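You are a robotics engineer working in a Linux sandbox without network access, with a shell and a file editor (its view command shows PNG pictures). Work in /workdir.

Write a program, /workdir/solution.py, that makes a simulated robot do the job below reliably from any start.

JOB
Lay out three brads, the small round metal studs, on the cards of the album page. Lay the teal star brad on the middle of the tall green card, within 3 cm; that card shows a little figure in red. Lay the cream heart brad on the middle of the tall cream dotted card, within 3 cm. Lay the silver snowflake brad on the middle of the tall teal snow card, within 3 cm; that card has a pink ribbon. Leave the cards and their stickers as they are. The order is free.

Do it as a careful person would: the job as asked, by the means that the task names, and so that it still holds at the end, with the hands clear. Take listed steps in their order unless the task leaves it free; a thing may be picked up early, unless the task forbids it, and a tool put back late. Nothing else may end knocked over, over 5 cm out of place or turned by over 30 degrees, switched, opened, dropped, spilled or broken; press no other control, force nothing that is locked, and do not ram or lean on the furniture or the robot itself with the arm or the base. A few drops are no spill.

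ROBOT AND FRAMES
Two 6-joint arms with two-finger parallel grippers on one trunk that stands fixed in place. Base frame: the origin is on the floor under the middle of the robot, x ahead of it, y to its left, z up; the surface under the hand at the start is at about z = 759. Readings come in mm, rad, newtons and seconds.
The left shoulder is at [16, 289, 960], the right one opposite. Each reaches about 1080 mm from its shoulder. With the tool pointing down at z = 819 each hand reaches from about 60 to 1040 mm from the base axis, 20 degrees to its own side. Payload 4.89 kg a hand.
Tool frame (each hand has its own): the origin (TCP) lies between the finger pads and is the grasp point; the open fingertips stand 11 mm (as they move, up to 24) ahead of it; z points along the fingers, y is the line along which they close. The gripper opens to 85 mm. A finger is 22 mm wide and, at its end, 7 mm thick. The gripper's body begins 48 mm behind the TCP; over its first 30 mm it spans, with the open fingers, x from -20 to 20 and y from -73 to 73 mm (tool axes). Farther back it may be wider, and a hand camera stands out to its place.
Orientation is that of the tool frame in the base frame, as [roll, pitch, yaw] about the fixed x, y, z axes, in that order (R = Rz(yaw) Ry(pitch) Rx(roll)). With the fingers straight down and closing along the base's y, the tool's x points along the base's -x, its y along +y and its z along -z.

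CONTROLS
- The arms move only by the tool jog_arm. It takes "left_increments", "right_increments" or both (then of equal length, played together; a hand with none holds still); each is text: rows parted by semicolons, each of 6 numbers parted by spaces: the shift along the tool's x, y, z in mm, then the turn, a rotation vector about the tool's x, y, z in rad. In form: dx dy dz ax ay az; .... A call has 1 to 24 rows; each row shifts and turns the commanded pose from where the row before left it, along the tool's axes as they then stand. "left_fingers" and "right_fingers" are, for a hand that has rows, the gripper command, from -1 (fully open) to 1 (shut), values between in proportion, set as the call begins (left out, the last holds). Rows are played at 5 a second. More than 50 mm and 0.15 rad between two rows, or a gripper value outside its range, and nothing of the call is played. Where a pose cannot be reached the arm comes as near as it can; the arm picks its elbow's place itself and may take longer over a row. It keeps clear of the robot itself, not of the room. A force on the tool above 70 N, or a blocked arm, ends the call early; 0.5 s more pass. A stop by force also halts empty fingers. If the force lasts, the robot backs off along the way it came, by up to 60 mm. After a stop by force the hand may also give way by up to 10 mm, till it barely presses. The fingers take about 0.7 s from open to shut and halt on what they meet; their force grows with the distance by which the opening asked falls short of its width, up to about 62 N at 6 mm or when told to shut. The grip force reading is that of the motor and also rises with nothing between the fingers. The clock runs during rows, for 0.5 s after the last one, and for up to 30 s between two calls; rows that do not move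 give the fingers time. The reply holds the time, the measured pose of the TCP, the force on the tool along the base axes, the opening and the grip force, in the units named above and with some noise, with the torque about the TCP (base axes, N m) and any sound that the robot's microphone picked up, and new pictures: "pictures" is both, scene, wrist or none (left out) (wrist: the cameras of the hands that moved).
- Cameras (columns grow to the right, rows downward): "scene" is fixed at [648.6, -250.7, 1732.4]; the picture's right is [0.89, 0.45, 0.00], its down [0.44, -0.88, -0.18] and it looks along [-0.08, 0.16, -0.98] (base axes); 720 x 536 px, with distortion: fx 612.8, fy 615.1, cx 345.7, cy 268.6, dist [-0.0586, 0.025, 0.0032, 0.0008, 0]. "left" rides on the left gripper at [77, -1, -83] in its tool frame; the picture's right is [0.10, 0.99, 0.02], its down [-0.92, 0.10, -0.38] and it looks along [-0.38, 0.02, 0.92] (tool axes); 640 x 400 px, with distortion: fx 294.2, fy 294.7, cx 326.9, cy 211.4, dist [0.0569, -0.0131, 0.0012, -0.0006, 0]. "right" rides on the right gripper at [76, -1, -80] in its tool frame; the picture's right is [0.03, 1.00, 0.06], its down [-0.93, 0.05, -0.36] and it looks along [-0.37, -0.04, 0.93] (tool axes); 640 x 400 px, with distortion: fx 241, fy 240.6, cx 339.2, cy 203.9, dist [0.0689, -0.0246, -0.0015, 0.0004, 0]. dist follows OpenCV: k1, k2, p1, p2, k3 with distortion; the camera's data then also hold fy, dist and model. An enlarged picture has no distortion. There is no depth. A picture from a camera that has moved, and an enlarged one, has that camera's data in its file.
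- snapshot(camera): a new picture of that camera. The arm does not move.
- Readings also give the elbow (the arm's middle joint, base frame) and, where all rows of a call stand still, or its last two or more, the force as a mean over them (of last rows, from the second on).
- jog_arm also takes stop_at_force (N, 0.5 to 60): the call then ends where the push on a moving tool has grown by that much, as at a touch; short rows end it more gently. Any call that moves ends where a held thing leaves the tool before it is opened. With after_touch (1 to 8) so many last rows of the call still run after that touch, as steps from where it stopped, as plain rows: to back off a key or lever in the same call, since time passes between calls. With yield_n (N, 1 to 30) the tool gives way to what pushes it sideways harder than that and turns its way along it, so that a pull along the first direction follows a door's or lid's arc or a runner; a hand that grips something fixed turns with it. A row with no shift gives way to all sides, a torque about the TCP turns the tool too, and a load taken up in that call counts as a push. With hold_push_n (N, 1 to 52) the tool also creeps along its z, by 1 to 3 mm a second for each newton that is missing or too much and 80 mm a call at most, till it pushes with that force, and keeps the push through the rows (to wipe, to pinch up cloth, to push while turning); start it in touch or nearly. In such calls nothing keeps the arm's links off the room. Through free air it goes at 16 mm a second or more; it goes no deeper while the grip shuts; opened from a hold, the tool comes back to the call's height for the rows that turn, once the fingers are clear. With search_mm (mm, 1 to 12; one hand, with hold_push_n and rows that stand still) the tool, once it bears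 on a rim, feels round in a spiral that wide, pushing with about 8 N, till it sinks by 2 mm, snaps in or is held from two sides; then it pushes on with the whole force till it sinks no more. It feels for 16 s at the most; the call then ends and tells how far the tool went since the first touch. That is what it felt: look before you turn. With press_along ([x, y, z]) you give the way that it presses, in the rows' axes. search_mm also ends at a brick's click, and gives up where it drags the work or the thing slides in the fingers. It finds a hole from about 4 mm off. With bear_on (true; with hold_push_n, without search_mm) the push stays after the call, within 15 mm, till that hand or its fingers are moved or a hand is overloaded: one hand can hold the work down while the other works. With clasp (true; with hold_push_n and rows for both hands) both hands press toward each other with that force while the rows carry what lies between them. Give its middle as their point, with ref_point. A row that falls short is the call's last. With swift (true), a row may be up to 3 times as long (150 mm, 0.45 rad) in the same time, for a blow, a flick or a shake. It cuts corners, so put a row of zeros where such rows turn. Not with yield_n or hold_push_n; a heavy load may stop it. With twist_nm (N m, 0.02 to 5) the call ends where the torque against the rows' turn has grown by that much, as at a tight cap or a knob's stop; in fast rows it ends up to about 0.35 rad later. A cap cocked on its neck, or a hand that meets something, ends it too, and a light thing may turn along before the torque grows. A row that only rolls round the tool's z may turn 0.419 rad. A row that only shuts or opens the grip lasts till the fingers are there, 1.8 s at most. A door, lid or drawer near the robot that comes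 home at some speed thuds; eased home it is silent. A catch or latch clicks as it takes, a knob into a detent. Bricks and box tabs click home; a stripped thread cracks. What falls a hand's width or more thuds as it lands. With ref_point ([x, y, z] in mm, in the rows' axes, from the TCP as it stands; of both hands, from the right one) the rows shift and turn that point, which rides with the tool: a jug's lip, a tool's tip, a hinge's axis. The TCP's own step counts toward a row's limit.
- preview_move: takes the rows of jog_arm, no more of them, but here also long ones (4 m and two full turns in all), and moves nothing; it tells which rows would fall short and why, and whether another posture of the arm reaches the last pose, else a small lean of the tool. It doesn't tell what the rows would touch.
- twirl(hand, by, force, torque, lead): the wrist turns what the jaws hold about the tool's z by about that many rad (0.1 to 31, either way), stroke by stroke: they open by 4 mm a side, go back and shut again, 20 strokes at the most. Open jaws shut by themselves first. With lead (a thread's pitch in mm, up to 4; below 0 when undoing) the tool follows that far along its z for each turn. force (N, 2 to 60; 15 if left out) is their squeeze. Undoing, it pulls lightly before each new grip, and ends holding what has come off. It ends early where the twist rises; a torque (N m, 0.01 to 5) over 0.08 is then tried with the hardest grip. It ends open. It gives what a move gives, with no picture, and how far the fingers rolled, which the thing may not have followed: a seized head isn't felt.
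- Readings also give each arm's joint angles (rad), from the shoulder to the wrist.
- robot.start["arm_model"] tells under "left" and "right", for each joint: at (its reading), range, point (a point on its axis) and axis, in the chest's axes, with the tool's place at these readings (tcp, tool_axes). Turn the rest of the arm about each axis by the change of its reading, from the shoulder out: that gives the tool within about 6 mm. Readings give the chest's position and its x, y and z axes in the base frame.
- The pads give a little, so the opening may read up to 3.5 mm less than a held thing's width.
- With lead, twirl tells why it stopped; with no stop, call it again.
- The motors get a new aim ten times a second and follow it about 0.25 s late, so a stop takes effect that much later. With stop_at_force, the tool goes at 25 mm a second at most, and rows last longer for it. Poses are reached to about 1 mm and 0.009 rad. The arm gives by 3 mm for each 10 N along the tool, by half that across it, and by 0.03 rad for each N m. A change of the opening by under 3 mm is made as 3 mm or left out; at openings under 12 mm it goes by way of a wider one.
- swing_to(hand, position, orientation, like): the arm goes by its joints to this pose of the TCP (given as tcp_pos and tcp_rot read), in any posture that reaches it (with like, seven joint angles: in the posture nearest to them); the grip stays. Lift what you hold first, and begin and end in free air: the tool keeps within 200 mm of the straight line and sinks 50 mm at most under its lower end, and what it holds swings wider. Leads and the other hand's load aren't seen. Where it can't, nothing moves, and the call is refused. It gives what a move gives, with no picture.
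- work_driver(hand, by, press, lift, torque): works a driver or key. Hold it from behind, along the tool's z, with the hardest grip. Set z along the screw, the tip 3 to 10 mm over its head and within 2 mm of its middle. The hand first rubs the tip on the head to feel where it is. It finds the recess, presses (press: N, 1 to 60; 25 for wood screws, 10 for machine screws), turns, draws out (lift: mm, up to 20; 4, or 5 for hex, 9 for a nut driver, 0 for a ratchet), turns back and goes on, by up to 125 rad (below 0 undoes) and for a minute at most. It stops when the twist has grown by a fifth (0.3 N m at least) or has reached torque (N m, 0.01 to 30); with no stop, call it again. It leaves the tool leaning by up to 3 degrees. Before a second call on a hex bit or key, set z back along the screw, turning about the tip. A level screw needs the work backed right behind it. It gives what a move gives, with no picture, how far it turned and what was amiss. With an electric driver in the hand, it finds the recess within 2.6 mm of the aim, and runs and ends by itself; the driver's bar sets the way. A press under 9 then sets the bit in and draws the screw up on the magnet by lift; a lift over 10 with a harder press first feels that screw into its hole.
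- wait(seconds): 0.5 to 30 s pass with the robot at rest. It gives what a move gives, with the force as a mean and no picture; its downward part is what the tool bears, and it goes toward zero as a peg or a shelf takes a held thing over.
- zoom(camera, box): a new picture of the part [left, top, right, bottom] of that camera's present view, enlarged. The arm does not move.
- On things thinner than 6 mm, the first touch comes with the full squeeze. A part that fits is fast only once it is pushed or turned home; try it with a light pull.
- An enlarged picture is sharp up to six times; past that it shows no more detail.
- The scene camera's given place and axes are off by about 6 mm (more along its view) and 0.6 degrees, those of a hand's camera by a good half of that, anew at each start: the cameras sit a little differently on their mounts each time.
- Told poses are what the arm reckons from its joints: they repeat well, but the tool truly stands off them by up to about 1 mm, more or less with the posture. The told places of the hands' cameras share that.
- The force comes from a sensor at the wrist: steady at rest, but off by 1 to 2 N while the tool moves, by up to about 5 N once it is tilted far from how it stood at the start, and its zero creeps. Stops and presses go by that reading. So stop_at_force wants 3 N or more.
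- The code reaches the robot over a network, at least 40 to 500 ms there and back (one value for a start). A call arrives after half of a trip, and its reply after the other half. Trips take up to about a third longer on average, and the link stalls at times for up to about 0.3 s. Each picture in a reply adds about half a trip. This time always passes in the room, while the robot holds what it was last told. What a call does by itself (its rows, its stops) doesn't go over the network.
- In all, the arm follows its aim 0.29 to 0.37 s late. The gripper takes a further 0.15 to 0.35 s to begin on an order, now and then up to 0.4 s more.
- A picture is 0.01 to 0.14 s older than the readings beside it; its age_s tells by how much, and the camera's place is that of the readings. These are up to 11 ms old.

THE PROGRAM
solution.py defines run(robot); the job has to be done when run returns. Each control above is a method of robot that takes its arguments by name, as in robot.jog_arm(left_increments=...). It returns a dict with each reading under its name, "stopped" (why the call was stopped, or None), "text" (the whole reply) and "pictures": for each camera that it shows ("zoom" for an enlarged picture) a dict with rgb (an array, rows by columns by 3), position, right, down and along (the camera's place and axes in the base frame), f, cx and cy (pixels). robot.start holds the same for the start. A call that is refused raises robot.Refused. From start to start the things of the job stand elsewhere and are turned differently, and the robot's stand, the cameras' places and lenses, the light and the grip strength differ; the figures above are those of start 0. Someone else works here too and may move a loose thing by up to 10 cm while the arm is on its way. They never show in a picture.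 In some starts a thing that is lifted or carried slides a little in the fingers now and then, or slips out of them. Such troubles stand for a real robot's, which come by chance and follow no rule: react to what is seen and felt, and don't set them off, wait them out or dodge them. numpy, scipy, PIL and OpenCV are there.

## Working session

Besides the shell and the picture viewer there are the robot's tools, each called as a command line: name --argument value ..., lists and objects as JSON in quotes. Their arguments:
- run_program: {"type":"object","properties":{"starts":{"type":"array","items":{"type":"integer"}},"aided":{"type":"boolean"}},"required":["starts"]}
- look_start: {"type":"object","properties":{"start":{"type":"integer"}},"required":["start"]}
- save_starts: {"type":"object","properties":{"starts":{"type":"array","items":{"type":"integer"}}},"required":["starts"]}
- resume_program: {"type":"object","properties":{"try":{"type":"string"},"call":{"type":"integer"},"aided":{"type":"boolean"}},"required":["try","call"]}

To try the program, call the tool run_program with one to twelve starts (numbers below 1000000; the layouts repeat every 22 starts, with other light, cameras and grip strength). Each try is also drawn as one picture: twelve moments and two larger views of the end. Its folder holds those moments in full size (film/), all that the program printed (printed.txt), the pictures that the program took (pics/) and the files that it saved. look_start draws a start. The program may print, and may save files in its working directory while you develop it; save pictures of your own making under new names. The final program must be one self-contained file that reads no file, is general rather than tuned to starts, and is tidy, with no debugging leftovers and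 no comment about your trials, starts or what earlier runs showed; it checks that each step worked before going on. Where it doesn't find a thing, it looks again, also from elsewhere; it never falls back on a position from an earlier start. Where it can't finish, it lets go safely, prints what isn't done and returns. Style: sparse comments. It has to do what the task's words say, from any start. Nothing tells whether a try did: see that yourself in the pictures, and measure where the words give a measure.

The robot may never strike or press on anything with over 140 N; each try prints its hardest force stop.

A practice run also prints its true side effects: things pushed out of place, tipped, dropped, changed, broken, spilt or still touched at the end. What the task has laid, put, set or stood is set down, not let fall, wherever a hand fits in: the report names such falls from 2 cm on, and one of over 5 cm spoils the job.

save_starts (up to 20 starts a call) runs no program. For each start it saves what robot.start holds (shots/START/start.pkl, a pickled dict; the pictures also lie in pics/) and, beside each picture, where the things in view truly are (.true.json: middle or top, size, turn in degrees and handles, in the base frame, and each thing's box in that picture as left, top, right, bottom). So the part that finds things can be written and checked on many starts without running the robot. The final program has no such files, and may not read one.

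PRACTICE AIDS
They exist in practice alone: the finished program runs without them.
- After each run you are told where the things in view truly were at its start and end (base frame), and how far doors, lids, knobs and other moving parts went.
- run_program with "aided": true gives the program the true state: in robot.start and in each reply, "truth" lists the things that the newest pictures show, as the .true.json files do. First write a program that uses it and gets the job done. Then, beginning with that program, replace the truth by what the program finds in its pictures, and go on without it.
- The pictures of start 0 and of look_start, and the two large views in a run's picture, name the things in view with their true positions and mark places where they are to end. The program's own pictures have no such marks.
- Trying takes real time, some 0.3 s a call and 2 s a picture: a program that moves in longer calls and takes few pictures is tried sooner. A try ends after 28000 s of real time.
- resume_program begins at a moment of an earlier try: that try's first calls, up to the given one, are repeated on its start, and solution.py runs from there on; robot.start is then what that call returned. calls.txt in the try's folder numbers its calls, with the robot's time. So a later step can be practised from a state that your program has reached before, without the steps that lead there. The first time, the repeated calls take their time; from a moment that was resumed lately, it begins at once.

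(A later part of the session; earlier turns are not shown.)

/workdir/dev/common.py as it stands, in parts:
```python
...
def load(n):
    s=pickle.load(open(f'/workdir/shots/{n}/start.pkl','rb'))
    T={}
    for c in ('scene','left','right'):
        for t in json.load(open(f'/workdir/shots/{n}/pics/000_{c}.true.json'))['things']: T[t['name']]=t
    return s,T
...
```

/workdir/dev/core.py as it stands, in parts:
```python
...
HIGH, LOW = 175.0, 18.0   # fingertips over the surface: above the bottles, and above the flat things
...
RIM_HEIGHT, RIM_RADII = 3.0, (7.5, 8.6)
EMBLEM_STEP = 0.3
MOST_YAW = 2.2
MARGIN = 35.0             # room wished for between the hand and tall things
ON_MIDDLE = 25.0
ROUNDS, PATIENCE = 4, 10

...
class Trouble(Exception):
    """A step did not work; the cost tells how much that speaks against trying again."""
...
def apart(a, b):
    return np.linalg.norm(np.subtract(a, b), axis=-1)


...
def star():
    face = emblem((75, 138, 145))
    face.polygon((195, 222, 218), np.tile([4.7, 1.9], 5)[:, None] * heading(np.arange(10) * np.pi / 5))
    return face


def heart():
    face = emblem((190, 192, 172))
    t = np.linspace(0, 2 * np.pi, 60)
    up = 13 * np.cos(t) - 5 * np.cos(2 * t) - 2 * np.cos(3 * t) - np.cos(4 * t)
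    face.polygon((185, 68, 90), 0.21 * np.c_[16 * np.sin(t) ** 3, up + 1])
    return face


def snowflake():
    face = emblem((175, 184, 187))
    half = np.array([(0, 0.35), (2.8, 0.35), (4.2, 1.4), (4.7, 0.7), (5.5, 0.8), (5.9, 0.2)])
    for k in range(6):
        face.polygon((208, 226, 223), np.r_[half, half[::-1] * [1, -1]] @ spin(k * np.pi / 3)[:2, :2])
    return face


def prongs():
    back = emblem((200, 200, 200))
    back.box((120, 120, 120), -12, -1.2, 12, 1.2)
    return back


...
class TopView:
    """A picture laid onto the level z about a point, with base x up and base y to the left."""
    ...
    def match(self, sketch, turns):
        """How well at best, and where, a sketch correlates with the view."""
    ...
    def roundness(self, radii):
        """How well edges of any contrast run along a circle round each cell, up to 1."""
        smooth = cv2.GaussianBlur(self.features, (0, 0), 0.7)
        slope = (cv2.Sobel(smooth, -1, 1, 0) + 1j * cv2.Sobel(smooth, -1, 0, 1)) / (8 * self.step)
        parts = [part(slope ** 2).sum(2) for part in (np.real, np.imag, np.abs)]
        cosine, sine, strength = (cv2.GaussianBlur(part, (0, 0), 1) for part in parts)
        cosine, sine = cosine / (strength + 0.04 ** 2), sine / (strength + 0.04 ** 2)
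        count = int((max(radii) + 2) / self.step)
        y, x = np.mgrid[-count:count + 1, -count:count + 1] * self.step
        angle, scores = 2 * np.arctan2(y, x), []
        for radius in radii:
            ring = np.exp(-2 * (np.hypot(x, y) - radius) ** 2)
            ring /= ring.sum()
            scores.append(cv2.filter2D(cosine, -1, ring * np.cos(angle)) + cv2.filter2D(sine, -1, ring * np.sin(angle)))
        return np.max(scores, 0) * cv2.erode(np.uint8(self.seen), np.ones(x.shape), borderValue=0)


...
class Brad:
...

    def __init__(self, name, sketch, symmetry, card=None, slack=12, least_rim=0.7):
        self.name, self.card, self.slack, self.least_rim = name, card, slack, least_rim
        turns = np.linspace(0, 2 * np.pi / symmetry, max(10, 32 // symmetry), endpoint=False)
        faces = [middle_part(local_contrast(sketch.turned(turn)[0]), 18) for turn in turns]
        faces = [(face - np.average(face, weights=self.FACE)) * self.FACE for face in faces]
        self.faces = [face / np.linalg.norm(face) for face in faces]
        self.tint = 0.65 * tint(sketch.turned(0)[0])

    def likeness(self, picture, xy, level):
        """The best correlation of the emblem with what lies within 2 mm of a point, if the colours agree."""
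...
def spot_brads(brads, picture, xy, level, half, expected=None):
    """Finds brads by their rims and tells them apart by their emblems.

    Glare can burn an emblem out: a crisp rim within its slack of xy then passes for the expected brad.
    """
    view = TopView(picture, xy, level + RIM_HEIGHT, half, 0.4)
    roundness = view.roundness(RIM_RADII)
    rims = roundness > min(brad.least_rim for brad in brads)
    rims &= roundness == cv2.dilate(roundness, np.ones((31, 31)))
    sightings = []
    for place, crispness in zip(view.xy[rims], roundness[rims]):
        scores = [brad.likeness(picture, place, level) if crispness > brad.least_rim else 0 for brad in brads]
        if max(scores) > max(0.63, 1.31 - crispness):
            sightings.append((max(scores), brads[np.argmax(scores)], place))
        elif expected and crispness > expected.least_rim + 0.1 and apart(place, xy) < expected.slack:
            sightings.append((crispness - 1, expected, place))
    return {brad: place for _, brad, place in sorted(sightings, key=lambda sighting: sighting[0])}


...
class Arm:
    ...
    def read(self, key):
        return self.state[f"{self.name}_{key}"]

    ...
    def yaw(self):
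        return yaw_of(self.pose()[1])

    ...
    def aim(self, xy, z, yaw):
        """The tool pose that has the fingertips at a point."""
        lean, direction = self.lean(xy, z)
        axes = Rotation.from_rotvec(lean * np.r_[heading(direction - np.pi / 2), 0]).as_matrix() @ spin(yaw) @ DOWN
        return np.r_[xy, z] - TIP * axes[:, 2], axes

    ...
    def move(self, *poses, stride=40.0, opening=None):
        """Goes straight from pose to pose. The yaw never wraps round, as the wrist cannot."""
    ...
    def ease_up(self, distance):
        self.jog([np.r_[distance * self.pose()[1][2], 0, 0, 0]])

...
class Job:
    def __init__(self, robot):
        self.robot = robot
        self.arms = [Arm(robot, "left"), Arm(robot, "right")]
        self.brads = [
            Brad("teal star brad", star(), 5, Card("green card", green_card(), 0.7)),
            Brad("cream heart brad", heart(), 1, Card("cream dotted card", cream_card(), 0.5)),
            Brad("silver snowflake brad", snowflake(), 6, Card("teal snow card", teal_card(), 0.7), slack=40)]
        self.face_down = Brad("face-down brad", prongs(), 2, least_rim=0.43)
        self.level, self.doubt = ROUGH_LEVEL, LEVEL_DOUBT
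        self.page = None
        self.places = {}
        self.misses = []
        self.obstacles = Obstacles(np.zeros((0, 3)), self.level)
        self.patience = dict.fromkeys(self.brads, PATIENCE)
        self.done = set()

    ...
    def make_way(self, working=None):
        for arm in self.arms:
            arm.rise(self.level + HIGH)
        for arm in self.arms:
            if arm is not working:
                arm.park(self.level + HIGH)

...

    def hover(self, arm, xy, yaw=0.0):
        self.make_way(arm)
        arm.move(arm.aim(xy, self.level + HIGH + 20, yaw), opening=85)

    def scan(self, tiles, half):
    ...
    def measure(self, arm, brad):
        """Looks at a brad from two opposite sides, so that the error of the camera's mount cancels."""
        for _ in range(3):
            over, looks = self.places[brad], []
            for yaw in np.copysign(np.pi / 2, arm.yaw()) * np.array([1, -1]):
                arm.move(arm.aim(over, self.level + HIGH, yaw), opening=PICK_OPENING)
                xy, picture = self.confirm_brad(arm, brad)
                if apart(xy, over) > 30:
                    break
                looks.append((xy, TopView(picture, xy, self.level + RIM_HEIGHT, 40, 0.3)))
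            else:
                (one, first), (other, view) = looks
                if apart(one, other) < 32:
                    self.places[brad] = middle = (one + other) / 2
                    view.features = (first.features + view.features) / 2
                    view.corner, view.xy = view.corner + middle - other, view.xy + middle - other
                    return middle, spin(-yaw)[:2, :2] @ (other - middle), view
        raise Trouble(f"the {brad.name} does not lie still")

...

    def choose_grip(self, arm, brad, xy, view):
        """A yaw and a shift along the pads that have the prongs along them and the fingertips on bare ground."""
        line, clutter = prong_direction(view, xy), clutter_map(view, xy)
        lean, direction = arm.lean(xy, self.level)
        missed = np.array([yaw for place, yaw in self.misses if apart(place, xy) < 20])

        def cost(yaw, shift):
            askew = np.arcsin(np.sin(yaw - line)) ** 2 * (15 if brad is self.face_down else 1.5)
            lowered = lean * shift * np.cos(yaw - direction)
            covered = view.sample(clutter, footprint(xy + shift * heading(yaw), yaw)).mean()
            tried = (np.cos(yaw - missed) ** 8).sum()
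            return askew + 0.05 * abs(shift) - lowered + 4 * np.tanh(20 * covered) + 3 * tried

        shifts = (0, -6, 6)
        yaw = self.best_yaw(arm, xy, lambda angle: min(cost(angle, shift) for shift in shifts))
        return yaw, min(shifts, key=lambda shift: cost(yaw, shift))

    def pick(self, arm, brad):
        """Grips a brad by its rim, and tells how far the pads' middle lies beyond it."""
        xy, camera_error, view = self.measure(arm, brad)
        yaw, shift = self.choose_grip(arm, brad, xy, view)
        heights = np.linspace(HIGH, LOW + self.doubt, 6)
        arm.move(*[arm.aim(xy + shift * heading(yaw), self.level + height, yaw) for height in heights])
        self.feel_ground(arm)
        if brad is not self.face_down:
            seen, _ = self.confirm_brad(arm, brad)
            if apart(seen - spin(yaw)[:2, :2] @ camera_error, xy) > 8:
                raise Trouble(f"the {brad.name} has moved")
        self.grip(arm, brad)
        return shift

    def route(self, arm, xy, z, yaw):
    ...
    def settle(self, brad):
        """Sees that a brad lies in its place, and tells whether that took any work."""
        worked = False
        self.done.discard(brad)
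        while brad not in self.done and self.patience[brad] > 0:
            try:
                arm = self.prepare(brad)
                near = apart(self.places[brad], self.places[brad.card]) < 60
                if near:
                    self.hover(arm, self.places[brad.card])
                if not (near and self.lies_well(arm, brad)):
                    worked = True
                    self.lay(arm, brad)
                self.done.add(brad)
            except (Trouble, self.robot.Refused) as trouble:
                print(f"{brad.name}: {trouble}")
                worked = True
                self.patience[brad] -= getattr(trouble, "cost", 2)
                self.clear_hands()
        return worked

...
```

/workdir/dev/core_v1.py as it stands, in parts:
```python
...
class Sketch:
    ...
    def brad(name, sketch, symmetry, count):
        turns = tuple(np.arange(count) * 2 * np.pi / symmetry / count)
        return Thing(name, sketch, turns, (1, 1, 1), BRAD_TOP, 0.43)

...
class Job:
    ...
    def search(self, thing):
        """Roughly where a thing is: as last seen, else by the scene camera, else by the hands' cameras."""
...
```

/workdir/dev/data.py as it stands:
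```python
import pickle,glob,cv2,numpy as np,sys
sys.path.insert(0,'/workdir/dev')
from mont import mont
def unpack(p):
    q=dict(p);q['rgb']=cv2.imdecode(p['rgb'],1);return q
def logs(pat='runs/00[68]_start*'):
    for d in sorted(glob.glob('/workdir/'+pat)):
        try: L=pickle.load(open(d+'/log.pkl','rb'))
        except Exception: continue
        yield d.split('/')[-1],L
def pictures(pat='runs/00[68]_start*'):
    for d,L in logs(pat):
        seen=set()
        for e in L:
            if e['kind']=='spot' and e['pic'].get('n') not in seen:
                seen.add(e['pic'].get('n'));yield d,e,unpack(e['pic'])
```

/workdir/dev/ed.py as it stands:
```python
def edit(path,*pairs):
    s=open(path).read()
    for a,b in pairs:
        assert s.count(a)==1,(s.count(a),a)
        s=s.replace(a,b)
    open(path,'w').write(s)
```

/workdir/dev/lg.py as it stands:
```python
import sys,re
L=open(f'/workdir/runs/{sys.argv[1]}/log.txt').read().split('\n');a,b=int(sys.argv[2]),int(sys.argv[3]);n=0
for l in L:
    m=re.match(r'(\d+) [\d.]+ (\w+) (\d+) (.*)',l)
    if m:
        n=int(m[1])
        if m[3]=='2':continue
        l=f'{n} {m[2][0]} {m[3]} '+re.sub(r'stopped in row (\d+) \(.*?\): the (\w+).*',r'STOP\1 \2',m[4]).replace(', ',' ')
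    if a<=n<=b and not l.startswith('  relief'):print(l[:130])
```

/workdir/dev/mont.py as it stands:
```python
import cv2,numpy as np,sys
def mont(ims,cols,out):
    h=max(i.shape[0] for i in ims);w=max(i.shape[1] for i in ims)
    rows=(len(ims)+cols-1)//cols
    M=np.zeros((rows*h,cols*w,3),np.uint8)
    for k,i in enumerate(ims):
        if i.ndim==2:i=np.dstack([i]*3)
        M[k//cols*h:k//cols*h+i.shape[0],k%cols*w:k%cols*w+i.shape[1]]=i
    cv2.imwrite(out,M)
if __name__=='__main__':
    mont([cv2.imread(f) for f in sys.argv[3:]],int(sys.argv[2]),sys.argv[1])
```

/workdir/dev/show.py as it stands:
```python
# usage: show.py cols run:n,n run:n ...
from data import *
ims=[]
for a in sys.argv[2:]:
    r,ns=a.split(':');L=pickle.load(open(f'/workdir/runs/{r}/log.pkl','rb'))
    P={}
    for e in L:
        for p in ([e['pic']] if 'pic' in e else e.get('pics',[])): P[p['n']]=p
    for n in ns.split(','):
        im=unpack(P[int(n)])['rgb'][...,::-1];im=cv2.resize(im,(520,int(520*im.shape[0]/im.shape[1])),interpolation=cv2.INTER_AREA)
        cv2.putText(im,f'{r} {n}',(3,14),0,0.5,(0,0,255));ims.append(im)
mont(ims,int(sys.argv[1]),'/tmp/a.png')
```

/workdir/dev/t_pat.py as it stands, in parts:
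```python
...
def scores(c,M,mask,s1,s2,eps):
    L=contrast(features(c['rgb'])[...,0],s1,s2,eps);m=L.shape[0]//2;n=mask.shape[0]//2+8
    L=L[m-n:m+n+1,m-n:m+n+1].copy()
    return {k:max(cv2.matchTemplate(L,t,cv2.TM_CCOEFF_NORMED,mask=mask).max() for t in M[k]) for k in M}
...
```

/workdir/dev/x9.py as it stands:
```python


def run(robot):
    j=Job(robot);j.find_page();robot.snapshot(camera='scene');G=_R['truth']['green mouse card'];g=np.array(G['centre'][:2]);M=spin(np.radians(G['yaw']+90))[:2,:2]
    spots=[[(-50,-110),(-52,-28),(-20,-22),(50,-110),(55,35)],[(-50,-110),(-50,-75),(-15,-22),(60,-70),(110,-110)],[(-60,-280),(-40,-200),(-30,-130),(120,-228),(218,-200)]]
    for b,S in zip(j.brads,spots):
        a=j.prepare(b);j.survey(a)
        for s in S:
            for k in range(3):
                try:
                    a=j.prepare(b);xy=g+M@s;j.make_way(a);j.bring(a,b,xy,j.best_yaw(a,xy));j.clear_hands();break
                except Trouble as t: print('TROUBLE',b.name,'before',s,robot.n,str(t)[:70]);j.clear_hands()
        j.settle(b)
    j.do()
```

run_program --starts '[11,12]' --aided true

```text
start 11: the program ran to its end; ended at 1033 s after 522 calls; force stops 0; side effects: none; picture: runs/022_start11/film.png
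truly, at the start (base frame, mm): teal star brad middle [602.0, 27.0, 767.0], turned -113.0 degrees; green mouse card middle [710.0, 111.0, 765.0], turned -88.0 degrees; cream heart brad middle [555.0, -55.0, 767.0], turned 166.0 degrees; cream dotted card middle [866.0, 123.0, 765.0], turned -88.0 degrees; silver snowflake brad middle [560.0, -173.0, 767.0], turned 26.0 degrees; teal snow card middle [879.0, -85.0, 765.0], turned -88.0 degrees; small frosted pot middle [700.0, 273.0, 778.0], turned -88.0 degrees; tiny holly cutout middle [705.0, 242.0, 764.0], turned -88.0 degrees; white backing sliver middle [725.0, 227.0, 764.0], turned -88.0 degrees; white backing sliver middle [751.0, 227.0, 764.0], turned -88.0 degrees; gingham paper scrap middle [741.0, 297.0, 764.0], turned -88.0 degrees; white backing sliver middle [710.0, 216.0, 764.0], turned -88.0 degrees; white backing sliver middle [760.0, 225.0, 764.0], turned -88.0 degrees; white paint cap middle [594.0, -358.0, 844.0], turned -41.0 degrees; tiny holly cutout middle [695.0, 332.0, 762.0], turned -75.0 degrees; cellophane wrapper middle [819.0, 310.0, 765.0], its own corners [[753.0, 332.0, 768.0], [770.0, 261.0, 764.0], [884.0, 289.0, 766.0], [867.0, 359.0, 765.0]], 100% lying open
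truly, at the end (base frame, mm): teal star brad middle [721.0, 117.0, 768.0], turned 135.0 degrees; green mouse card middle [715.0, 118.0, 765.0], turned -93.0 degrees; cream heart brad middle [869.0, 122.0, 768.0], turned -64.0 degrees; cream dotted card middle [873.0, 122.0, 765.0], turned -91.0 degrees; silver snowflake brad middle [889.0, -87.0, 768.0], turned 5.0 degrees; teal snow card middle [879.0, -91.0, 765.0], turned -91.0 degrees; white paint cap middle [594.0, -358.0, 844.0], turned -41.0 degrees; green paint bottle middle [594.0, -358.0, 805.0], turned -41.0 degrees; inner red case latch middle [564.0, 431.0, 786.0], turned to -0.0 degrees (shut 0.0, open 80.0); circle punch lever middle [575.0, -490.0, 822.0], turned to -15.0 degrees (shut -15.0, open 1.0); yellow circle punch middle [575.0, -489.0, 788.0], turned -8.0 degrees; masking tape roll middle [602.0, 217.0, 774.0], turned -88.0 degrees; white foam dot middle [584.0, 88.0, 765.0], turned -88.0 degrees
truly, parts that move: circle punch lever turns from -15 (shut) to 1 (open) degrees: -15 at the start, -15 to -15 on the way, -15 at the end; circle punch ram slides from -14 (shut) to 2 (open) mm: -13.6 at the start, -13.6 to -13.6 on the way, -13.6 at the end; cream heart brad long prong turns from 0 (shut) to 90 (open) degrees: 90 at the start, 89.8 to 90.1 on the way, 89.8 at the end; cream heart brad short prong turns from 0 (shut) to 90 (open) degrees: 90 at the start, 89.8 to 90.1 on the way, 89.8 at the end; teal star brad long prong turns from 0 (shut) to 90 (open) degrees: 90 at the start, 89.9 to 95 on the way, 94.9 at the end; teal star brad short prong turns from 0 (shut) to 90 (open) degrees: 90 at the start, 88.1 to 90 on the way, 88.1 at the end; inner red case latch turns from 0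 (shut) to 80 (open) degrees: -0 at the start, -0 to -0 on the way, -0 at the end; silver snowflake brad long prong turns from 0 (shut) to 90 (open) degrees: 90 at the start, 90 to 90 on the way, 90 at the end
TROUBLE teal star brad before (50, -110) 75 the fingers missed the teal star brad
teal star brad: the fingers missed the teal star brad
cream heart brad: the fingers missed the cream heart brad
cream heart brad: the fingers missed the cream heart brad
TROUBLE silver snowflake brad before (218, -200) 412 the fingers missed the silver snowflake brad
TROUBLE silver snowflake brad before (218, -200) 416 the silver snowflake brad lies face down
TROUBLE silver snowflake brad before (218, -200) 452 the silver snowflake brad lies face down

start 12: the program ran to its end; ended at 2205 s after 1298 calls; force stops 0; side effects: none; picture: runs/022_start12/film.png
truly, at the start (base frame, mm): teal star brad middle [492.0, -156.0, 761.0], turned -105.0 degrees; green mouse card middle [656.0, 83.0, 759.0], turned -89.0 degrees; cream heart brad middle [554.0, 16.0, 761.0], turned -61.0 degrees; cream dotted card middle [812.0, 94.0, 759.0], turned -89.0 degrees; silver snowflake brad middle [545.0, -105.0, 761.0], turned -146.0 degrees; teal snow card middle [824.0, -114.0, 759.0], turned -89.0 degrees; small frosted pot middle [647.0, 245.0, 772.0], turned -89.0 degrees; white backing sliver middle [657.0, 188.0, 759.0], turned -89.0 degrees; white backing sliver middle [672.0, 199.0, 759.0], turned -89.0 degrees; tiny holly cutout middle [652.0, 214.0, 759.0], turned -89.0 degrees; white backing sliver middle [697.0, 199.0, 759.0], turned -89.0 degrees; scalloped sticker middle [709.0, 119.0, 759.0], turned -89.0 degrees; gingham paper scrap middle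 [688.0, 269.0, 759.0], turned -89.0 degrees; bauble sticker middle [707.0, 97.0, 760.0], turned -89.0 degrees; masking tape roll middle [549.0, 190.0, 768.0], turned -89.0 degrees; tiny paper heart middle [687.0, 79.0, 760.0], turned -89.0 degrees
truly, at the end (base frame, mm): teal star brad middle [666.0, 95.0, 762.0], turned -31.0 degrees; green mouse card middle [665.0, 91.0, 759.0], turned -92.0 degrees; cream heart brad middle [819.0, 94.0, 762.0], turned 5.0 degrees; cream dotted card middle [824.0, 90.0, 759.0], turned -93.0 degrees; silver snowflake brad middle [393.0, -69.0, 759.0], turned 164.0 degrees; teal snow card middle [821.0, -120.0, 759.0], turned -94.0 degrees; white paint cap middle [558.0, -397.0, 838.0], turned -94.0 degrees; inner red case latch middle [519.0, 409.0, 779.0], turned to -0.0 degrees (shut 0.0, open 80.0); green paint bottle middle [558.0, -397.0, 799.0], turned -94.0 degrees; circle punch lever middle [536.0, -509.0, 816.0], turned to -15.0 degrees (shut -15.0, open 1.0); circle punch ram middle [535.0, -510.0, 794.0], slid to -13.6 (shut -14.0, open 2.0); masking tape roll middle [549.0, 189.0, 768.0], turned -89.0 degrees; yellow circle punch middle [537.0, -509.0, 783.0], turned -58.0 degrees; tiny holly cutout middle [600.0, 308.0, 757.0], turned -47.0 degrees; frosted snowflake middle [602.0, -198.0, 759.0], turned -89.0 degrees; zigzag border cutout middle [639.0, -242.0, 759.0], turned -89.0 degrees
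truly, parts that move: inner red case latch turns from 0 (shut) to 80 (open) degrees: -0 at the start, -0 to -0 on the way, -0 at the end; circle punch lever turns from -15 (shut) to 1 (open) degrees: -15 at the start, -15 to -15 on the way, -15 at the end; circle punch ram slides from -14 (shut) to 2 (open) mm: -13.6 at the start, -13.6 to -13.6 on the way, -13.6 at the end; outer red case latch turns from 0 (shut) to 80 (open) degrees: -0 at the start, -0 to -0 on the way, -0 at the end; teal star brad short prong turns from 0 (shut) to 90 (open) degrees: 90 at the start, 89.5 to 90.1 on the way, 89.7 at the end; silver snowflake brad long prong turns from 0 (shut) to 90 (open) degrees: 90 at the start, 90 to 90.3 on the way, 90.3 at the end; teal star brad long prong turns from 0 (shut) to 90 (open) degrees: 90 at the start, 90 to 91.4 on the way, 91.3 at the end; cream heart brad long prong turns from 0 (shut) to 90 (open) degrees: 90 at the start, 90 to 91.1 on the way, 91.1 at the end
TROUBLE teal star brad before (-20, -22) 58 the teal star brad has moved
TROUBLE cream heart brad before (110, -110) 227 stopped in row 6 (left hand): the held thing left the tool; the comman
TROUBLE silver snowflake brad before (-30, -130) 327 stopped in row 4 (right hand): the held thing left the tool; the comma
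TROUBLE silver snowflake brad before (-30, -130) 331 the silver snowflake brad lies face down
TROUBLE silver snowflake brad before (-30, -130) 364 the silver snowflake brad lies face down
TROUBLE silver snowflake brad before (120, -228) 400 the silver snowflake brad is not where it was
TROUBLE silver snowflake brad before (120, -228) 416 the silver snowflake brad is not where it was
TROUBLE silver snowflake brad before (120, -228) 432 the silver snowflake brad is not where it was
TROUBLE silver snowflake brad before (218, -200) 448 the silver snowflake brad is not where it was
TROUBLE silver snowflake brad before (218, -200) 467 the silver snowflake brad is not where it was
TROUBLE silver snowflake brad before (218, -200) 486 the silver snowflake brad is not where it was
silver snowflake brad: stopped in row 4 (right hand): the held thing left the tool; the commanded pose is now the measured one
silver snowflake brad: the silver snowflake brad lies face down
silver snowflake brad: stopped in row 16 (right hand): the held thing left the tool; the commanded pose is now the measured one
silver snowflake brad: stopped in row 6 (right hand): the held thing left the tool; the commanded pose is now the measured one
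silver snowflake brad: the face-down brad is not where it was
silver snowflake brad: the face-down brad is not where it was
silver snowflake brad: the face-down brad is not where it was
silver snowflake brad: the face-down brad is not where it was
silver snowflake brad: the face-down brad is not where it was
silver snowflake brad: the face-down brad is not where it was
```

```bash
cd /workdir; python - <<'E'
import re
for r in ('022_start11','022_start12'):
    L=open(f'runs/{r}/log.txt').read().split('\n');print(r)
    for i,l in enumerate(L):
        if re.search('TRUTH (green mouse|cream dotted|teal snow) card|TRUTH .*page',l):
            n=next(x for x in L[i:] if re.match(r'\d+ |  (brads|card) ',x));print('  ',l[9:60],'@',n[:14])
    print('  unseen:',[l.split()[1] for l in L if re.match(r'  brads \d+ (left|right) (teal|cream|silver|face)',l) and (('| '+l.split()[4]+' ') not in l)])
E
python dev/lg.py 022_start11 66 75 | cut -c1-110;  python dev/lg.py 022_start11 404 411 | cut -c1-110
```

```text
022_start11
   green mouse card [712.0, 114.0, 765.0] -89.0 0 @ 39 76.6 left 4
   green mouse card [711.0, 115.0, 765.0] -92.0 0 @ 152 301.5 left
   green mouse card [714.0, 118.0, 765.0] -93.0 0 @ 196 384.5 left
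   teal snow card [876.0, -83.0, 765.0] -91.0 0 @ 411 810.3 righ
   teal snow card [878.0, -90.0, 765.0] -91.0 0 @ 412 812.3 righ
  unseen: ['415', '416', '451', '452']
022_start12
   green mouse card [658.0, 85.0, 759.0] -90.0 0 @ 41 77.1 left 4
   green mouse card [662.0, 84.0, 759.0] -90.0 0 @ 69 126.9 left 
   cream dotted card [816.0, 92.0, 759.0] -90.0 0 @ 69 126.9 left 
   green mouse card [660.0, 86.0, 759.0] -90.0 0 @ 129 241.0 left
   green mouse card [663.0, 89.0, 759.0] -91.0 0 @ 174 322.1 left
   cream dotted card [821.0, 92.0, 759.0] -91.0 0 @ 174 322.1 left
   green mouse card [664.0, 85.0, 759.0] -91.0 0 @ 191 354.9 left
   teal snow card [828.0, -118.0, 759.0] -90.0 0 @ 191 354.9 left
   white album page [747.0, -14.0, 759.0] -90.0 0 @ 191 354.9 left
   green mouse card [664.0, 90.0, 759.0] -91.0 0 @ 208 389.2 left
   cream dotted card [822.0, 93.0, 759.0] -91.0 0 @ 208 389.2 left
   teal snow card [826.0, -116.0, 759.0] -91.0 0 @ 208 389.2 left
   green mouse card [666.0, 96.0, 759.0] -92.0 0 @ 225 422.9 left
   cream dotted card [824.0, 98.0, 759.0] -91.0 0 @ 225 422.9 left
   teal snow card [826.0, -110.0, 759.0] -91.0 0 @ 225 422.9 left
   white album page [747.0, -7.0, 759.0] -91.0 0 @ 225 422.9 left
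   green mouse card [665.0, 90.0, 759.0] -92.0 0 @ 262 489.0 left
   cream dotted card [823.0, 90.0, 759.0] -92.0 0 @ 262 489.0 left
   teal snow card [823.0, -119.0, 759.0] -93.0 0 @ 262 489.0 left
   white album page [746.0, -12.0, 759.0] -92.0 0 @ 262 489.0 left
  unseen: ['57', '330', '331', '363', '364', '399', '400', '415', '416', '431', '432', '447', '448', '466', '467', '485', '486', '527', '528', '576', '577', '721', '722', '863', '864', '1005', '1006', '1147', '1148', '1289', '1290']
67 l 24 [690.4 87.5 963.2] [-3.14 0.0 1.698] [-0.4 0.7 -0.3] 26.8 0.0 
  brads 69 left teal star brad | star 0.82 [693.1  88.6] err [0.1 0.6]
  prong [692.7  87.8] 177 ERR [-0.3 -0.2] 70
  yaw 0.00 room 35 lean 0.00
  grip 0 shift 0
70 l 19 [694.1 88.0 806.5] [3.14 0.002 -3.14] [-1.0 0.7 0.1] 26.8 0.1 
71 l 21 [693.9 87.9 788.7] [3.14 0.002 -3.14] [-0.8 -0.5 0.9] 26.8 0.0 STOP12 force
72 l 12 [693.9 87.9 788.7] [3.14 0.002 -3.14] [-0.9 -0.3 0.8] 26.8 0.1 STOP3 force
  brads 73 left teal star brad | star 0.93 [692.3  87.8] err [-0.7 -0.2]
74 l 4 [694.6 87.6 793.1] [-3.141 0.007 -3.14] [-1.3 -0.1 9.6] 10.0 1.1 
75 l 4 [694.7 87.7 792.6] [-3.141 0.005 -3.14] [-0.8 0.3 -0.4] 26.8 0.1 
404 r 24 [838.5 -112.6 964.2] [3.14 0.003 1.702] [-0.8 0.7 -1.5] 27.2 0.0 
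  brads 406 right silver snowflake brad | snowflake 0.90 [ 843.1 -112.9] err [ 4.1 -2.9]
  prong [ 839.3 -109.7] 6 ERR [0.3 0.3] 9
  yaw 0.44 room 35 lean 0.00
  grip 25 shift 6
407 r 22 [844.6 -106.9 807.5] [3.136 0.003 -2.705] [0.8 0.9 -1.0] 27.2 0.1 
408 r 21 [844.7 -106.7 790.0] [3.138 0.002 -2.705] [0.0 0.5 0.4] 27.2 0.4 STOP12 force
409 r 12 [844.7 -106.8 790.0] [3.138 0.002 -2.705] [0.1 0.4 1.1] 27.2 0.6 STOP3 force
  brads 410 right silver snowflake brad | snowflake 0.69 [ 840.1 -106.1] err [1.1 3.9]
   TRUTH silver snowflake brad [841.0, -105.0, 774.0] 30.0 91
   TRUTH teal snow card [876.0, -83.0, 765.0] -91.0 0
411 r 4 [844.7 -106.9 790.5] [3.138 0.003 -2.705] [-0.4 0.9 0.6] 12.4 0.0 
   TRUTH silver snowflake brad [838.0, -103.0, 769.0] 44.0 157
   TRUTH teal snow card [878.0, -90.0, 765.0] -91.0 0
```

```bash
cd /workdir/dev; python lg.py 022_start12 395 416 | grep brads | cut -c1-120;python lg.py 022_start12 570 580 | cut -c1-120; python lg.py 022_start12 718 723 | cut -c1-120;  python show.py 3 022_start12:399,415,576,721,722,57 2>&1 | tail -1; cat > /tmp/q.py <<'E'
import sys;sys.path.insert(0,'/workdir/dev')
from data import *
import core
fd=core.Brad('x',core.prongs(),2,least_rim=0.43);sn=core.Brad('x',core.snowflake(),6)
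for e in pickle.load(open('/workdir/runs/022_start12/log.pkl','rb')):
    if e['kind']=='spot' and e['pic']['n'] in (399,415,431,576,721):
        t=e['truth']['silver snowflake brad']
        p=unpack(e['pic']);v=core.TopView(p,np.array(t['centre'][:2]),e['level']+3,19,0.4);r=v.roundness(core.RIM_RADII);xy=v.xy[np.unravel_index(r.argmax(),r.shape)]
        print(p['n'],t['centre'],t['tilt'],r.max().round(2),xy.round(),round(float(fd.likeness(p,xy,e['level'])),2),round(float(sn.likeness(p,xy,e['level'])),2))
E
python /tmp/q.py
```

```text
  brads 396 right silver snowflake brad | snowflake 0.82 [404.5 -77.4] err [-2.5  0.6]
  brads 399 right silver snowflake brad
  brads 400 right silver snowflake brad
  brads 402 scene None
  brads 403 scene None
  brads 404 scene None
  brads 405 scene None
  brads 406 scene None
  brads 407 scene None | star 0.96 [656.4  96.8] err [-9.6  1.8]
  brads 408 scene None
  brads 409 scene None | star 0.96 [656.4  96.8] err [-9.6  1.8]
  brads 410 scene None
  brads 411 scene None
  brads 412 scene None
  brads 413 scene None | snowflake 0.87 [397.6 -73.6] err [-9.4  4.4]
  brads 415 right silver snowflake brad
  brads 416 right silver snowflake brad
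572 r 14 [395.0 -67.2 956.6] [3.136 0.002 1.574] [-0.5 -0.5 1.0] 27.2 0.0 
  brads 573 right face-down brad | brad 0.84 [390.9 -68.5] 
574 r 24 [394.9 -67.3 956.8] [3.142 0.002 -1.702] [-0.3 -0.3 0.6] 27.2 0.1 
  brads 576 right face-down brad
  brads 577 right face-down brad
578 r 14 [321.1 -320.3 1036.3] [-3.138 0.0 -3.138] [0.2 0.1 0.1] 27.2 0.1 
  brads 579 scene None
  brads 580 scene None
  brads 581 scene None
  brads 582 scene None
  brads 583 scene None
  brads 584 scene None | star 0.96 [656.4  96.8] err [-9.6  1.8]
  brads 585 scene None
  brads 586 scene None | star 0.96 [656.4  96.8] err [-9.6  1.8]
  brads 587 scene None
  brads 588 scene None
  brads 589 scene None
  brads 590 scene None
  brads 591 scene None
  brads 592 scene None
  brads 593 scene None
  brads 594 scene None | heart 0.94 [809.2  94.4] err [-9.8  0.4]
  brads 595 scene None
  brads 596 scene None | heart 0.95 [809.2  94.8] err [-9.8  0.8]
  brads 597 scene None
  brads 598 scene None
719 r 24 [390.2 -67.0 956.7] [-3.141 0.0 -1.693] [0.2 -0.1 0.6] 26.9 0.2 
  brads 721 right face-down brad
  brads 722 right face-down brad
723 r 14 [320.9 -320.0 1036.6] [3.141 -0.003 -3.141] [-0.3 0.3 0.6] 26.9 0.0 
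  brads 724 scene None
  brads 725 scene None
  brads 726 scene None
  brads 727 scene None
  brads 728 scene None
  brads 729 scene None | star 0.96 [656.4  96.8] err [-9.6  1.8]
  brads 730 scene None
  brads 731 scene None | star 0.96 [656.4  96.8] err [-9.6  1.8]
  brads 732 scene None
  brads 733 scene None
  brads 734 scene None
  brads 735 scene None
  brads 736 scene None
  brads 737 scene None
  brads 738 scene None
  brads 739 scene None | heart 0.94 [809.2  94.4] err [-9.8  0.4]
  brads 740 scene None
  brads 741 scene None | heart 0.95 [809.2  94.8] err [-9.8  0.8]
  brads 742 scene None
  brads 743 scene None
399 [407.0, -78.0, 759.0] 0 0.7 [409. -78.] 0.35 0.89
415 [407.0, -78.0, 759.0] 0 0.67 [409. -78.] 0.31 0.9
431 [407.0, -78.0, 759.0] 0 0.67 [409. -78.] 0.3 0.9
576 [393.0, -69.0, 759.0] 180 0.43 [396. -69.] 0.87 0.34
721 [393.0, -69.0, 759.0] 180 0.42 [396. -69.] 0.88 0.35
```

View /tmp/a.png

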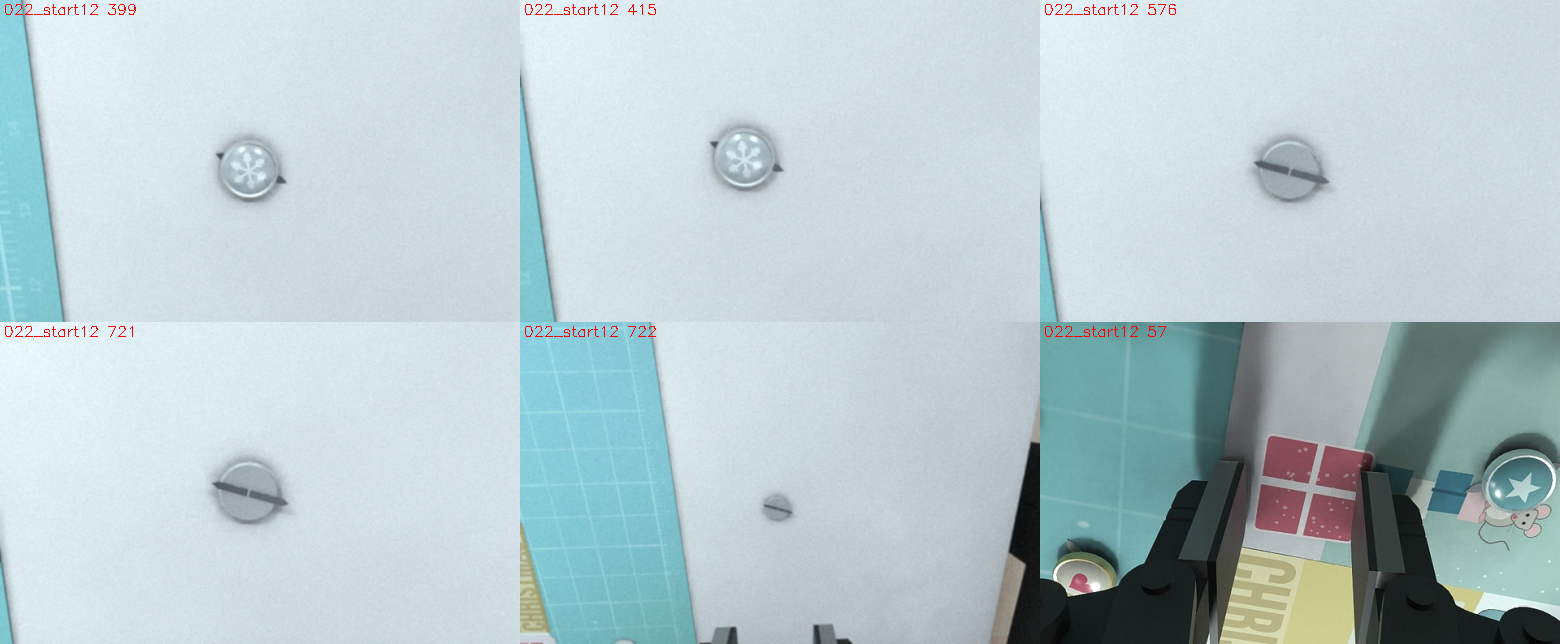

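```bash
cd /workdir/dev && python - <<'E'
from ed import edit
edit('core.py',
('cosine, sine = cosine / (strength + 0.04 ** 2), sine / (strength + 0.04 ** 2)','cosine, sine = cosine / (strength + FAINT_EDGE ** 2), sine / (strength + FAINT_EDGE ** 2)'),
('EMBLEM_STEP = 0.3\n','FAINT_EDGE = 0.04\nEMBLEM_STEP = 0.3\n'))
E
cat > t_thr.py <<'E'
from data import *
import core,glob,random
from multiprocessing import Pool
B={'teal star brad':(core.star(),5,1),'cream heart brad':(core.heart(),1,1),'silver snowflake brad':(core.snowflake(),6,1),'back':(core.prongs(),2)}
BR=[core.Brad(n,*a) for n,a in B.items()]
def job(fn):
    out=[];E=[];keys=set()
    for e in pickle.load(open(fn,'rb')):
        if e['kind']!='spot' or 'brad' not in e['name']:continue
        k=(tuple((np.array(e['pic']['position'])/15).round()),tuple((np.array(e['xy'])/15).round()),int(np.max(e['half'])))
        if k not in keys: keys.add(k);E.append(e)
    random.seed(1);random.shuffle(E)
    small=[e for e in E if np.max(e['half'])<100][:70];big=[e for e in E if np.max(e['half'])>=100][:45]
    for e in small+big:
        p=unpack(e['pic']);v=core.TopView(p,e['xy'],e['level']+3,min(np.max(e['half']),150),0.4)
        for fl in (0.04,0.025,0.015):
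            core.FAINT_EDGE=fl;r=v.roundness(core.RIM_RADII);m=(r>0.35)&(r==cv2.dilate(r,np.ones((31,31))))
            C=[(xy,c,[float(b.likeness(p,xy,e['level'])) if (c>0.45 or i==3) else 0 for i,b in enumerate(BR)]) for xy,c in zip(v.xy[m],r[m])]
            lab=[-1]*len(C)
            for i,b in enumerate(BR[:3]):
                t=e['truth'].get(b.name)
                if not t: continue
                k=3 if t['tilt']>90 else i
                near=[(c+s[k],q) for q,(xy,c,s) in enumerate(C) if core.apart(xy,t['centre'][:2])<(30 if p.get('cam')=='scene' else 16)]
                if near: lab[max(near)[1]]=k
            out+=[(fl,l,c,*s,fn[14:-8],p['n'],*xy) for l,(xy,c,s) in zip(lab,C)]
    return out
if __name__=='__main__':
    cv2.setNumThreads(1)
    F=sorted(glob.glob('/workdir/runs/02[12]_*/log.pkl')+glob.glob('/workdir/runs/01[578]_*/log.pkl')+glob.glob('/workdir/runs/00[689]_*/log.pkl'))[::-1]
    R=sum(Pool(2).map(job,F,1),[]);pickle.dump(R,open('/tmp/thr.pkl','wb'))
E
cat > t_thr2.py <<'E'
import pickle,numpy as np,cv2
R=pickle.load(open('/tmp/thr.pkl','rb'));A=np.array([r[:7] for r in R]);rows=[]
for fl in (0.04,0.025,0.015):
    row=[]
    for k in range(4):
        im=np.full((300,350,3),255,np.uint8);a=A[A[:,0]==fl]
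        P=lambda c,s:(int((c-0.3)*500),int((1-s)*500))
        for g in np.arange(.4,1.01,.1): cv2.line(im,P(g,0),P(g,1),(220,)*3);cv2.line(im,P(0,g),P(1,g),(220,)*3);cv2.putText(im,'%.1f'%g,P(g,.405),0,.35,0);cv2.putText(im,'%.1f'%g,P(.3,g),0,.35,0)
        for x in a[a[:,1]==-1]: cv2.circle(im,P(x[2],x[3+k]),2,(0,0,255),-1)
        for x in a[a[:,1]==k]: cv2.circle(im,P(x[2],x[3+k]),2,(0,150,0),-1)
        cv2.putText(im,f'{fl} {k}',(30,12),0,.45,0);cv2.rectangle(im,(0,0),(349,299),0);row.append(im)
    rows.append(np.hstack(row))
cv2.imwrite('/tmp/a.png',np.vstack(rows))
E
time timeout 570 python t_thr.py && python t_thr2.py
```

```text
real	4m32.603s
user	8m55.346s
sys	0m3.964s
```

View /tmp/a.png

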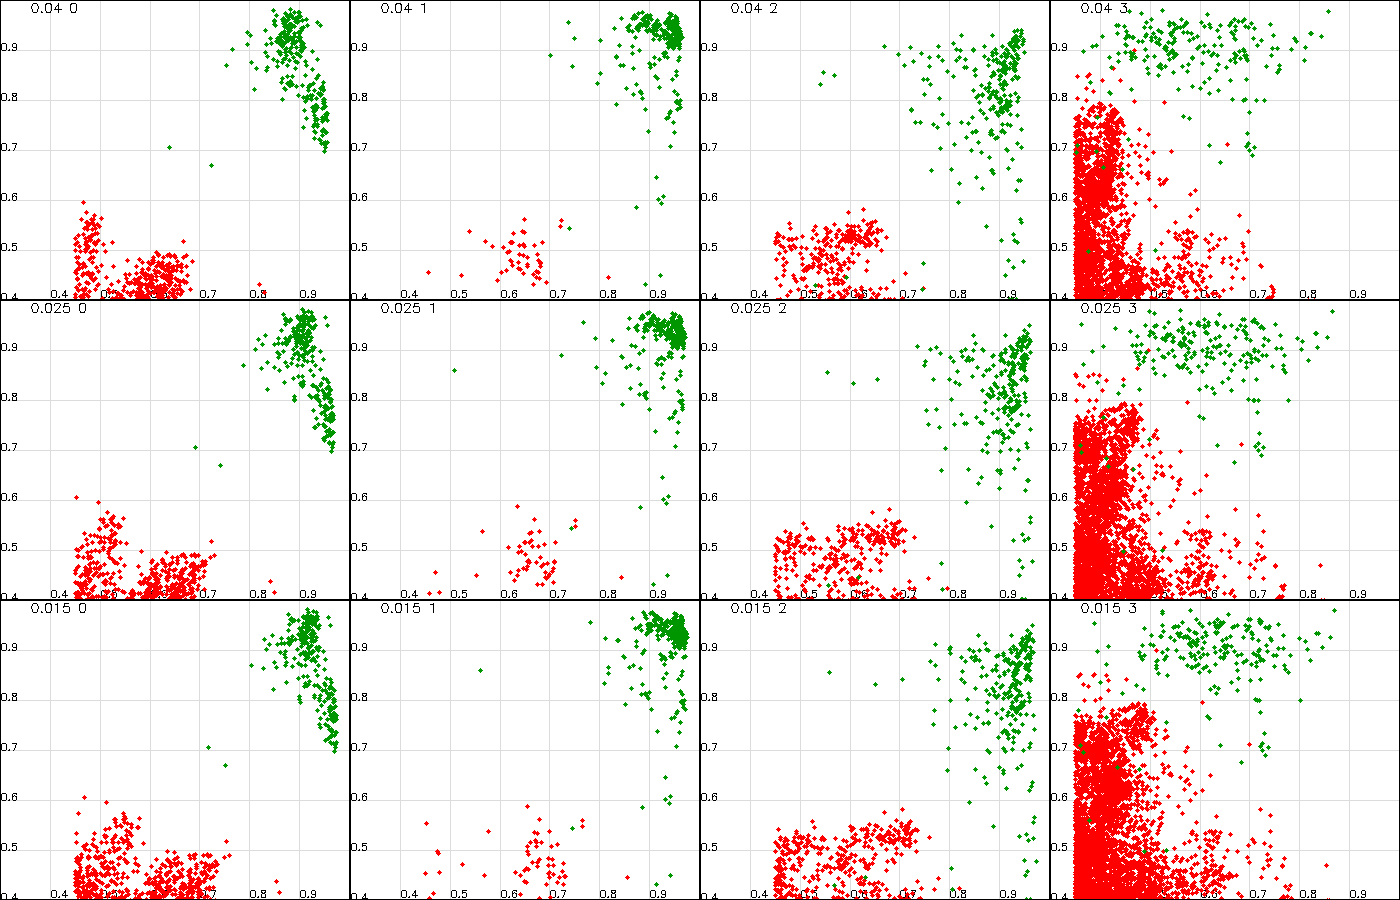

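```bash
cd /workdir/dev && python - <<'E'
import pickle,numpy as np
R=pickle.load(open('/tmp/thr.pkl','rb'))
for k in range(4):
    F=sorted([r for r in R if r[0]==0.025 and r[1]==-1 and r[3+k]>0.6],key=lambda r:-(r[2]+r[3+k]))[:5]
    print(k,[(round(float(r[2]),2),round(r[3+k],2),r[7],r[8],int(r[9]),int(r[10])) for r in F])
E
```

```text
0 [(0.45, 0.6, '021_start3', 175, 901, -39)]
1 []
2 []
3 [(0.5, 0.9, '018_start1', 734, 519, 49), (0.68, 0.71, '018_start3', 861, 430, 4), (0.58, 0.79, '018_start3', 877, 432, 4), (0.47, 0.86, '018_start1', 750, 520, 47), (0.45, 0.84, '021_start8', 23, 623, -150)]
```

```bash
cd /workdir/dev && python - <<'E'
from ed import edit
edit('core.py',
('FAINT_EDGE = 0.04\n','FAINT_EDGE, FAINT_RIM, CRISP_RIM = 0.025, 0.4, 0.82\n'),
('''card=None, slack=12, least_rim=0.7):
        self.name, self.card, self.slack, self.least_rim = name, card, slack, least_rim
''','''card=None, slack=12):
        self.name, self.card, self.slack = name, card, slack
'''),
('''    rims = roundness > min(brad.least_rim for brad in brads)
    rims &= roundness == cv2.dilate(roundness, np.ones((31, 31)))
''','''    rims = (roundness > FAINT_RIM) & (roundness == cv2.dilate(roundness, np.ones((31, 31))))
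'''),
('''        scores = [brad.likeness(picture, place, level) if crispness > brad.least_rim else 0 for brad in brads]
        if max(scores) > max(0.63, 1.31 - crispness):
            sightings.append((max(scores), brads[np.argmax(scores)], place))
        elif expected and crispness > expected.least_rim + 0.1 and apart(place, xy) < expected.slack:
            sightings.append((crispness - 1, expected, place))
''','''        scores = {brad: brad.likeness(picture, place, level) for brad in brads}
        best = max(scores, key=scores.get)
        near = expected is not None and apart(place, xy) < expected.slack
        if scores[best] > 0.63 and scores[best] + crispness > (1.22 if near and best is expected else 1.32):
            sightings.append((scores[best] + crispness, best, place))
        elif near and crispness > CRISP_RIM:
            sightings.append((crispness, expected, place))
'''),
(', prongs(), 2, least_rim=0.43)',', prongs(), 2)'),
('''    def hover(self, arm, xy, yaw=0.0):
        self.make_way(arm)
        arm.move(arm.aim(xy, self.level + HIGH + 20, yaw), opening=85)
''','''    def hover(self, arm, xy, yaw=0.0):
        self.make_way(arm)
        arm.move(arm.aim(xy, self.level + HIGH + 20, yaw + self.slants[0]), opening=85)
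'''),
('''np.copysign(np.pi / 2, arm.yaw()) * np.array([1, -1]):''','''np.copysign(np.pi / 2, arm.yaw()) * np.array([1, -1]) + self.slants[0]:'''),
('''        self.misses = []
''','''        self.misses = []
        self.slants = np.array([0.0, 0.45, -0.45])   # after a setback the hand looks from another angle
'''),
('''                self.patience[brad] -= getattr(trouble, "cost", 2)
''','''                self.patience[brad] -= getattr(trouble, "cost", 2)
                self.slants = np.roll(self.slants, 1)
'''),
('''        missed = np.array([yaw for place, yaw in self.misses if apart(place, xy) < 20])
''','''        missed = self.missed_yaws(xy)
'''),
('''    def choose_grip(self''','''    def missed_yaws(self, xy):
        return np.array([yaw for place, yaw in self.misses if apart(place, xy) < 20])

    def choose_grip(self'''),
('''                raise Trouble(f"the {brad.name} has moved")
''','''                raise Trouble(f"the {brad.name} has moved")
        if not self.missed_yaws(xy).size:
            arm.ease_up(1.1)
'''),
('ROUNDS, PATIENCE = 4, 10','ROUNDS, PATIENCE = 4, 14'))
import pickle,numpy as np,collections
R=pickle.load(open('/tmp/thr.pkl','rb'));C=collections.Counter()
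for r in R:
    if r[0]!=0.025: continue
    s=np.array(r[3:7]);k=s.argmax() if s.max()>0.63 and s.max()+r[2]>1.32 else -1
    C[r[1],int(k)]+=1
    if k!=-1 and k!=r[1]: print(r[1],k,round(float(r[2]),2),s.round(2),r[7],r[8])
print(sorted(C.items()))
E
```

```text
-1 3 0.68 [0.17 0.   0.28 0.71] 018_start3 861
-1 3 0.58 [0.15 0.   0.31 0.79] 018_start3 877
-1 3 0.47 [0.29 0.   0.36 0.86] 018_start1 750
-1 3 0.5 [0.3  0.   0.35 0.9 ] 018_start1 734
[((-1, -1), 8585), ((-1, 3), 4), ((0, -1), 8), ((0, 0), 263), ((1, -1), 20), ((1, 1), 262), ((2, -1), 35), ((2, 2), 243), ((3, -1), 22), ((3, 3), 203)]
```

```bash
cd /workdir; cat dev/core.py dev/x9.py dev/tail.py > solution.py; python -c "import solution"; cp dev/core.py dev/core_v4.py
```

```text
(no output)
```

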